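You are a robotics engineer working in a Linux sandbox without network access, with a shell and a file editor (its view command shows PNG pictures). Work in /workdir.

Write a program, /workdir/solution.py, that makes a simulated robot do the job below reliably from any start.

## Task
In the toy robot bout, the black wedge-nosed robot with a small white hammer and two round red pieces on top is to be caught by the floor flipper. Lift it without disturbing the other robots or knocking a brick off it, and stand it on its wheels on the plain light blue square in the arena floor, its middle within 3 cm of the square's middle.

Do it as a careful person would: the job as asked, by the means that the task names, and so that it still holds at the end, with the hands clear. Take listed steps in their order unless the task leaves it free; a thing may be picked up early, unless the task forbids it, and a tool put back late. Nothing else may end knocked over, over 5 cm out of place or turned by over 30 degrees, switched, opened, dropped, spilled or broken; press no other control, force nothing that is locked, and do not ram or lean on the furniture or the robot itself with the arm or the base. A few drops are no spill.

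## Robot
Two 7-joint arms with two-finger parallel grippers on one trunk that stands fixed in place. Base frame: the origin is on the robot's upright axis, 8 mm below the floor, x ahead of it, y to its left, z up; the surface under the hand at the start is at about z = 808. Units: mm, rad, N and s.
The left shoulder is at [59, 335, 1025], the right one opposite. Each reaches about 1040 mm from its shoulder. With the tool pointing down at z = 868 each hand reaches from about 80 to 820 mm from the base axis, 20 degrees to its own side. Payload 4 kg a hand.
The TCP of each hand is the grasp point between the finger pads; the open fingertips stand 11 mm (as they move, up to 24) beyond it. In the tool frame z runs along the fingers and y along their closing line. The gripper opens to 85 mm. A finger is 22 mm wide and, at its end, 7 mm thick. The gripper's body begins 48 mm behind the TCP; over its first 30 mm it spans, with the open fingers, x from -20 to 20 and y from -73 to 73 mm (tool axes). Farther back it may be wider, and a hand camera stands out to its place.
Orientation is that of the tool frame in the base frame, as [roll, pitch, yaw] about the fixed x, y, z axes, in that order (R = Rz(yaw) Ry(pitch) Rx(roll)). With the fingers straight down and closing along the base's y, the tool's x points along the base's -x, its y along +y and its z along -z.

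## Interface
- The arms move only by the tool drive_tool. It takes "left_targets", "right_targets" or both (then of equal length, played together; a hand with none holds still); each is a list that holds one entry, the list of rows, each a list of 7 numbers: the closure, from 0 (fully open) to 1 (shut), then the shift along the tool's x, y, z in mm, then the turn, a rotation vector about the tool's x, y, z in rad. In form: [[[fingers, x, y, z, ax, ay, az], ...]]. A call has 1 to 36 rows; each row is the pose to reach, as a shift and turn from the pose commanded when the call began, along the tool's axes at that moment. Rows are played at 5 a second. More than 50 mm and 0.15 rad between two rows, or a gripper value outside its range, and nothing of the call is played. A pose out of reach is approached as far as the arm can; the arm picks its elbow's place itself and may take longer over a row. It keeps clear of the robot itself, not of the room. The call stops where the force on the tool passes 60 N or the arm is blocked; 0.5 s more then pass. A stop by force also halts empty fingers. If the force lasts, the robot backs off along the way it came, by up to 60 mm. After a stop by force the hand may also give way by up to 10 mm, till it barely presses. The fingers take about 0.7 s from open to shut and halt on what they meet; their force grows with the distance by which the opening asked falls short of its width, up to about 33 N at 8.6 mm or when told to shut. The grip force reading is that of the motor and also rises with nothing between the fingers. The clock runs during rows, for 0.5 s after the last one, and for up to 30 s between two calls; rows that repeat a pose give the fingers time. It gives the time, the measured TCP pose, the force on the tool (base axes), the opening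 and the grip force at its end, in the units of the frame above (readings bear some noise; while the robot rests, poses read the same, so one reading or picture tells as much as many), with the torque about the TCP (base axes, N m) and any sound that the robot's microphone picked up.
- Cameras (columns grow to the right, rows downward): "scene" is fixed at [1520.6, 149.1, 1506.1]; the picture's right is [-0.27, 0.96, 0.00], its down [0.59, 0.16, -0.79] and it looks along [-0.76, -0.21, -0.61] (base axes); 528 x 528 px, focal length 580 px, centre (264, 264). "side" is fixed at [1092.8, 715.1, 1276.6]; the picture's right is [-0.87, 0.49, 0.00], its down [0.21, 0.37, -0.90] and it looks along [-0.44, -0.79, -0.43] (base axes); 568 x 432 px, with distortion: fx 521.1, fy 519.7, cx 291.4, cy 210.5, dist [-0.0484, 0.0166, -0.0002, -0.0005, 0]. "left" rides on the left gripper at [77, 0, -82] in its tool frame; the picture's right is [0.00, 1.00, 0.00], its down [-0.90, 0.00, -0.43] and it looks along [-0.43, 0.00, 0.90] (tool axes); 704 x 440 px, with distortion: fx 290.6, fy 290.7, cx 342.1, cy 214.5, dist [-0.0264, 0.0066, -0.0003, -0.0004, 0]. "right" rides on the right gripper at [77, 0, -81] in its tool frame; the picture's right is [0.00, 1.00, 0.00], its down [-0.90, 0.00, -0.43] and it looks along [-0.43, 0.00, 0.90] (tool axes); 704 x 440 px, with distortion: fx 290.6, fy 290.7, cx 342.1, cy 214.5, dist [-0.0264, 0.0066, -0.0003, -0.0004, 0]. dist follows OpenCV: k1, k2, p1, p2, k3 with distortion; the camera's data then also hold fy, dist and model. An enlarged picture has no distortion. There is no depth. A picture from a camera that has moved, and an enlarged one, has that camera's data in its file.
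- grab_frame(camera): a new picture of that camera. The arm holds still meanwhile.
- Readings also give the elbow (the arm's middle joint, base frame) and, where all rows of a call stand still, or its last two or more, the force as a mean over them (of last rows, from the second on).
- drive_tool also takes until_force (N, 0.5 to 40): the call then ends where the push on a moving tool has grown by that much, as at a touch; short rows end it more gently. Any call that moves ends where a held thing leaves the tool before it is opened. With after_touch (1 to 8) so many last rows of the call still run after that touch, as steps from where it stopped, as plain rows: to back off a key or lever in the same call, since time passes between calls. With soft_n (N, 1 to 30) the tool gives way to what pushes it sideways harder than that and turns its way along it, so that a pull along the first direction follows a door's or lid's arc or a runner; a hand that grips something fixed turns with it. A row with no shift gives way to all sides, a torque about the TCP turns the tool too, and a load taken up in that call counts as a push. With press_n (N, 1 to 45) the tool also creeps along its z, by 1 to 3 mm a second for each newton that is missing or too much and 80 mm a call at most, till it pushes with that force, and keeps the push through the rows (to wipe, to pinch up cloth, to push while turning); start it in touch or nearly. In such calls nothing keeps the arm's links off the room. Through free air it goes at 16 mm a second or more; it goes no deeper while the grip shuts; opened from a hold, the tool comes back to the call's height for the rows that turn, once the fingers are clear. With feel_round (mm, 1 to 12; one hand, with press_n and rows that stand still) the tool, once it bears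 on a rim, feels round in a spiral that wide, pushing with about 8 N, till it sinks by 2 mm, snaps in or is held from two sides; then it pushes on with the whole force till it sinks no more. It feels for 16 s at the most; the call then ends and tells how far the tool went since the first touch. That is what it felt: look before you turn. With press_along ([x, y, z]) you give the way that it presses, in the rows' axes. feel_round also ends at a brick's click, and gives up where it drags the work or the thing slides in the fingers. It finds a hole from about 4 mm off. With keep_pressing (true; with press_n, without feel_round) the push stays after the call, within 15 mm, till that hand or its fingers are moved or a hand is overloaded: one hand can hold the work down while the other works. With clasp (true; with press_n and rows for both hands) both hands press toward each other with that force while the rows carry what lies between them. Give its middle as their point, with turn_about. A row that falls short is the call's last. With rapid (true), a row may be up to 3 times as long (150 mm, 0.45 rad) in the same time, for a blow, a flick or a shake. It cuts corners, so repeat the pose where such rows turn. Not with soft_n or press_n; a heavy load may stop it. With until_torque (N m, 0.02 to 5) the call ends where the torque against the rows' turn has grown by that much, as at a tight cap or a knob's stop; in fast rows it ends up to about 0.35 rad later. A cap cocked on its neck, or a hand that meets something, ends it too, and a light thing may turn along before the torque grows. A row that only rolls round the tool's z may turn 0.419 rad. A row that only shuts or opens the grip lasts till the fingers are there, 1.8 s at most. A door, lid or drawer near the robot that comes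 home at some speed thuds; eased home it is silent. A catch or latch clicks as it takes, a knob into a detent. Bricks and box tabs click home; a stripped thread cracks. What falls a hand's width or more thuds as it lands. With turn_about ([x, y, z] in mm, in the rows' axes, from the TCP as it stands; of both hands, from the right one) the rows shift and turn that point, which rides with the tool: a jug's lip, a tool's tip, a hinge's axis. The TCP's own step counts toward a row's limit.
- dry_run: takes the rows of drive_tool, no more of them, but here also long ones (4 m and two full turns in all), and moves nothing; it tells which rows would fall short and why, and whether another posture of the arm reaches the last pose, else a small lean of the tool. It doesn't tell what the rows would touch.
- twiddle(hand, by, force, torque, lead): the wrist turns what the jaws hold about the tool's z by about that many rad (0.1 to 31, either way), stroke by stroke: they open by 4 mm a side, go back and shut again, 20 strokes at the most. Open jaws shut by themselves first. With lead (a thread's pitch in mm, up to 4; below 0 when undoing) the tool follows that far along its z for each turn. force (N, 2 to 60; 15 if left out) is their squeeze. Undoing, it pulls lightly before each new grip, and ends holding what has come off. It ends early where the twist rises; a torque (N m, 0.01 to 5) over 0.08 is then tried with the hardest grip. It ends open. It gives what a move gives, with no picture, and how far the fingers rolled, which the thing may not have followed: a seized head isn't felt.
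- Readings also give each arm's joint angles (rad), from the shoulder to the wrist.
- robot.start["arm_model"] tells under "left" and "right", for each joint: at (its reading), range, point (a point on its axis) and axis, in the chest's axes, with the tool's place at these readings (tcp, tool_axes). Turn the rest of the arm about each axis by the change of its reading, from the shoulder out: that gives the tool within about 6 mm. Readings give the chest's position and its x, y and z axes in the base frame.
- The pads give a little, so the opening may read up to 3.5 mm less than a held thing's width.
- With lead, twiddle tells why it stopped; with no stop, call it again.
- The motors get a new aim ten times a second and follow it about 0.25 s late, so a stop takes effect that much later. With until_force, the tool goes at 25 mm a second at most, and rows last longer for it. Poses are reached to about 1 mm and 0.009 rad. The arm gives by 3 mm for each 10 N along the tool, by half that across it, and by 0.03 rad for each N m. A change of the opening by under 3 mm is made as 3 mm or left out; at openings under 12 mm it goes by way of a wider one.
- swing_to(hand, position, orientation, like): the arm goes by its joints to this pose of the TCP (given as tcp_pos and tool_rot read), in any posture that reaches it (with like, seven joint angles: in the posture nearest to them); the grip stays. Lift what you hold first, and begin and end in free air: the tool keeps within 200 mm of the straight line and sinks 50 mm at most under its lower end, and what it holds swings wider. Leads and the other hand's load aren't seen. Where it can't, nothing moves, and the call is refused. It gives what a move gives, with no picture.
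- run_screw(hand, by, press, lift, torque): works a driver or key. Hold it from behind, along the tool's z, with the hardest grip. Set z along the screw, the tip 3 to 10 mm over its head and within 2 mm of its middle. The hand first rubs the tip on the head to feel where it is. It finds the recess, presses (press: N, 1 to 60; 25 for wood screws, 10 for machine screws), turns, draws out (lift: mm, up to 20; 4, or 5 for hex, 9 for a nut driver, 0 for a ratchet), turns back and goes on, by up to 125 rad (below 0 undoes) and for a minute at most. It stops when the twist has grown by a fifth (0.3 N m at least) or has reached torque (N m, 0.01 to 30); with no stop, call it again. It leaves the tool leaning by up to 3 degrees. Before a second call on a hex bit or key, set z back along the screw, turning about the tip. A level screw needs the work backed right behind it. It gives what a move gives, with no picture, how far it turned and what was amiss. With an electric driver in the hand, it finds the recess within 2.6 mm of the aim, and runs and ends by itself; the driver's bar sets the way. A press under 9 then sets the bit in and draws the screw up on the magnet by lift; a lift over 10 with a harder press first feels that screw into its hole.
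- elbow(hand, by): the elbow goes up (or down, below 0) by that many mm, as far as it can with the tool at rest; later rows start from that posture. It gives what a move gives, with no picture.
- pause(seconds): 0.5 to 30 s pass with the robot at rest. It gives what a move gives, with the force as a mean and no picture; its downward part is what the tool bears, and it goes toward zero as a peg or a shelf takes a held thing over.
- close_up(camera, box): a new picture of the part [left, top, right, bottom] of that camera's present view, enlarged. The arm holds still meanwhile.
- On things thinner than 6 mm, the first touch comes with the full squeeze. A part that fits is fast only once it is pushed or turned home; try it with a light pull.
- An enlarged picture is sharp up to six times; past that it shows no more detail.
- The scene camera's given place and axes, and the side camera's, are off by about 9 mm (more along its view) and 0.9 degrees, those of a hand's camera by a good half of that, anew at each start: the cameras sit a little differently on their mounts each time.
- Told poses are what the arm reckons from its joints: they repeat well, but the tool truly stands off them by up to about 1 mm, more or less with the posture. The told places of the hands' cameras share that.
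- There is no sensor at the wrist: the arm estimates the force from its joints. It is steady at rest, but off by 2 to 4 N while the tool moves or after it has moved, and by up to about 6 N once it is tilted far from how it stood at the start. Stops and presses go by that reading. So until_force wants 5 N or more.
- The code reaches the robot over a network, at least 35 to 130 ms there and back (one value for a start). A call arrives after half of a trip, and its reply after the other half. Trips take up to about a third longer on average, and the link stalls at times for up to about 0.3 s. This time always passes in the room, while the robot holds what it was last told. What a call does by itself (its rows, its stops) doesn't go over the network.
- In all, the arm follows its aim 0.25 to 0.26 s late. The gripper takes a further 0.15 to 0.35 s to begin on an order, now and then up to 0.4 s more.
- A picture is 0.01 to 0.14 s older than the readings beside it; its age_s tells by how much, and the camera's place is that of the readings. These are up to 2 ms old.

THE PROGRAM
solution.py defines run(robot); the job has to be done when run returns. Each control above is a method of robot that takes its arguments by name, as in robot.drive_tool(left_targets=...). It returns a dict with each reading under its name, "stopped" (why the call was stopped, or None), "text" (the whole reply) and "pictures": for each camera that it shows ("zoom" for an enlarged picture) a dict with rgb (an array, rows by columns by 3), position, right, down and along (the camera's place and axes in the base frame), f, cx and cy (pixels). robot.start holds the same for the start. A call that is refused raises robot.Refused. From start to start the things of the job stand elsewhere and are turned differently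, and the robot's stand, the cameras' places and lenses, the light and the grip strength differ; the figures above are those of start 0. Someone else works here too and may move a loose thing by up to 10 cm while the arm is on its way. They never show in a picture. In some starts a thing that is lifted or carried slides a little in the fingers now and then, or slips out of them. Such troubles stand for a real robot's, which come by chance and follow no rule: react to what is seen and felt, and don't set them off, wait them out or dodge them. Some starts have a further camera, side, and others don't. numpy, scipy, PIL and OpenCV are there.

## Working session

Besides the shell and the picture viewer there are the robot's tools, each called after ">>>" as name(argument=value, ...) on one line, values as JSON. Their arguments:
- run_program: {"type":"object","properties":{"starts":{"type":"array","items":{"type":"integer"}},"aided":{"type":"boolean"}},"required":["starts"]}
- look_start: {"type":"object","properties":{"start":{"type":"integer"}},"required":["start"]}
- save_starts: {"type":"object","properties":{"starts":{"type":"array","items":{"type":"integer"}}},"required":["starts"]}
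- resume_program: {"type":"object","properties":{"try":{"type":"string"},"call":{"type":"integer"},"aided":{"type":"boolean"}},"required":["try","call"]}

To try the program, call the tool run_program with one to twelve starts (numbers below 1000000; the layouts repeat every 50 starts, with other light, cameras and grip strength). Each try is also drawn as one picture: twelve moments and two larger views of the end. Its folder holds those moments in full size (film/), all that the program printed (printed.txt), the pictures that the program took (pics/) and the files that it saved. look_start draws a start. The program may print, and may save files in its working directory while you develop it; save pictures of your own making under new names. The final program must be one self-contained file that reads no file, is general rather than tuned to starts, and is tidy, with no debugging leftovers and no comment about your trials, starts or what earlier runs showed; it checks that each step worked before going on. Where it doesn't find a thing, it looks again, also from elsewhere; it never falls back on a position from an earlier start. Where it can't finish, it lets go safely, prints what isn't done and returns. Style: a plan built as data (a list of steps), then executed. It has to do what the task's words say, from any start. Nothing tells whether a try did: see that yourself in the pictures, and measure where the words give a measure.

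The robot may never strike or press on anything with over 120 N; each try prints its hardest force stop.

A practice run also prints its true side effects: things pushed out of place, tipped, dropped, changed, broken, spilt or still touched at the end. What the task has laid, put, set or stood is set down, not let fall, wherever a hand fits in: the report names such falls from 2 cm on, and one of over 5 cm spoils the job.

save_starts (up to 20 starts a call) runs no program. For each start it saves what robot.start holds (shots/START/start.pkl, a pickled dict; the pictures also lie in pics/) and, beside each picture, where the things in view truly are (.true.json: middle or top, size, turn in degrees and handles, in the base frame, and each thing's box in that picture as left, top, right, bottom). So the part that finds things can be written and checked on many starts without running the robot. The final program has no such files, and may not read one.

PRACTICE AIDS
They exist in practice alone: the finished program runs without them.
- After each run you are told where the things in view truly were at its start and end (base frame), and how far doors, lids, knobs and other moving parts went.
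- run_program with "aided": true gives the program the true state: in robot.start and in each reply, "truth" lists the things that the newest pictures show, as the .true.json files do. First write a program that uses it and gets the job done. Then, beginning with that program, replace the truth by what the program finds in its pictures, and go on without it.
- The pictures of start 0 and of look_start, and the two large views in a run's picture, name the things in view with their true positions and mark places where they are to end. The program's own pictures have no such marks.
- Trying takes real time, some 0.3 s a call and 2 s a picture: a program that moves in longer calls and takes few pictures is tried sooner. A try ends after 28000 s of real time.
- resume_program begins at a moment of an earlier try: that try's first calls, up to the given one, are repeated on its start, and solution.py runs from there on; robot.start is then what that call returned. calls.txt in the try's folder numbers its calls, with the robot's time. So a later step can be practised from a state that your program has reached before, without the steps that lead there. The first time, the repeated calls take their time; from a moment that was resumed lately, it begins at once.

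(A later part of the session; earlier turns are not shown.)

View /workdir/runs/021_start47/film.png

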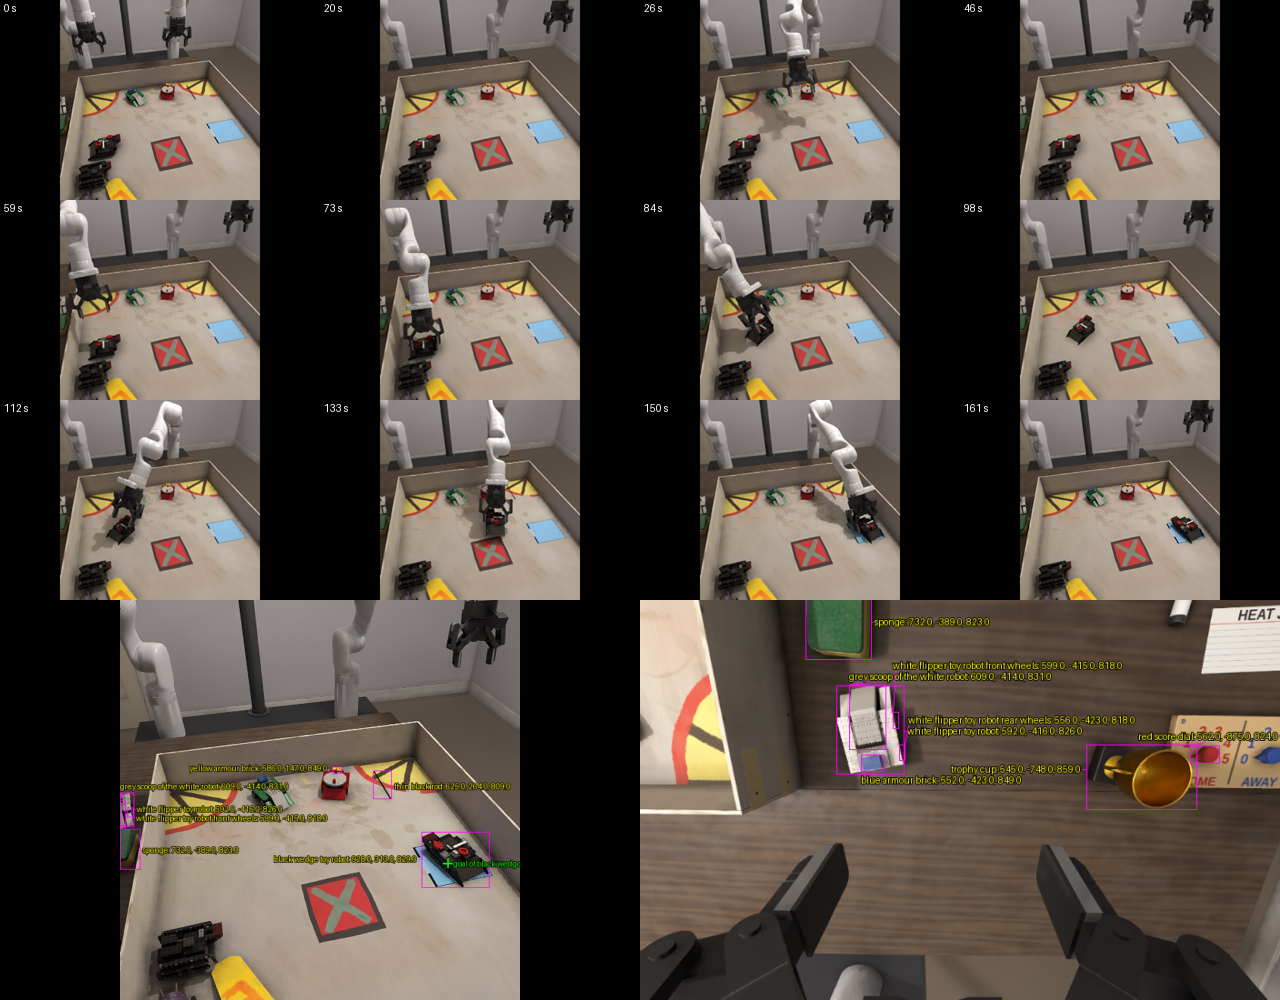

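View /workdir/pics/a.png

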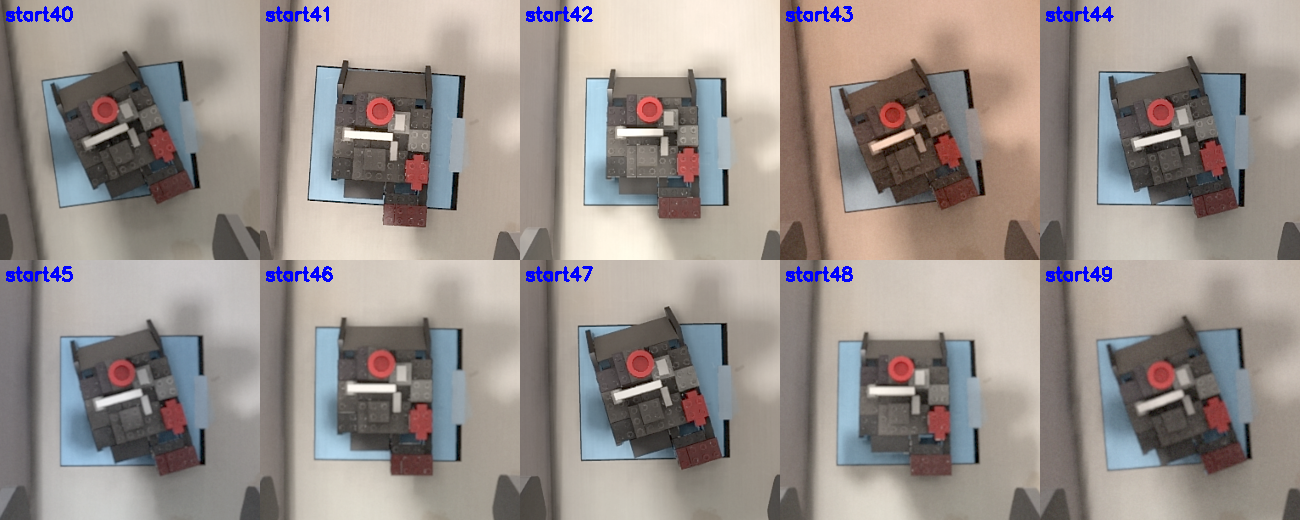

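```bash
cd /workdir && md5sum solution.py && for d in runs/020_* runs/021_*; do echo "== $d"; cat $d/printed.txt; done; grep -nE "open\(|pickle|imwrite|truth|\.save\(" solution.py
```

```text
496e1130d3a8bdd9d721c53d40f2930f  solution.py
== runs/020_start30
Could not lift the toy: letting go and looking again.
Could not carry the toy: letting go and looking again.
The wedge robot stands 2 mm from the square's middle.
== runs/020_start31
Could not carry the toy: letting go and looking again.
The wedge robot stands 1 mm from the square's middle.
== runs/020_start32
The wedge robot stands 2 mm from the square's middle.
== runs/020_start33
Could not carry the toy: letting go and looking again.
The wedge robot stands 1 mm from the square's middle.
== runs/020_start34
The wedge robot stands 1 mm from the square's middle.
== runs/020_start35
The wedge robot stands 1 mm from the square's middle.
== runs/020_start36
The wedge robot stands 1 mm from the square's middle.
== runs/020_start37
The wedge robot stands 1 mm from the square's middle.
== runs/020_start38
The wedge robot stands 1 mm from the square's middle.
== runs/020_start39
Could not carry the toy: letting go and looking again.
Could not carry the toy: letting go and looking again.
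Could not carry the toy: letting go and looking again.
The wedge robot stands 1 mm from the square's middle.
== runs/021_start40
The wedge robot stands 1 mm from the square's middle.
== runs/021_start41
The wedge robot stands 2 mm from the square's middle.
== runs/021_start42
The wedge robot stands 1 mm from the square's middle.
== runs/021_start43
The wedge robot stands 1 mm from the square's middle.
== runs/021_start44
The wedge robot stands 1 mm from the square's middle.
== runs/021_start45
The wedge robot stands 1 mm from the square's middle.
== runs/021_start46
Could not lift the toy: letting go and looking again.
Could not carry the toy: letting go and looking again.
The wedge robot stands 1 mm from the square's middle.
== runs/021_start47
Could not carry the toy: letting go and looking again.
The wedge robot stands 2 mm from the square's middle.
== runs/021_start48
The wedge robot stands 1 mm from the square's middle.
== runs/021_start49
The wedge robot stands 1 mm from the square's middle.
```

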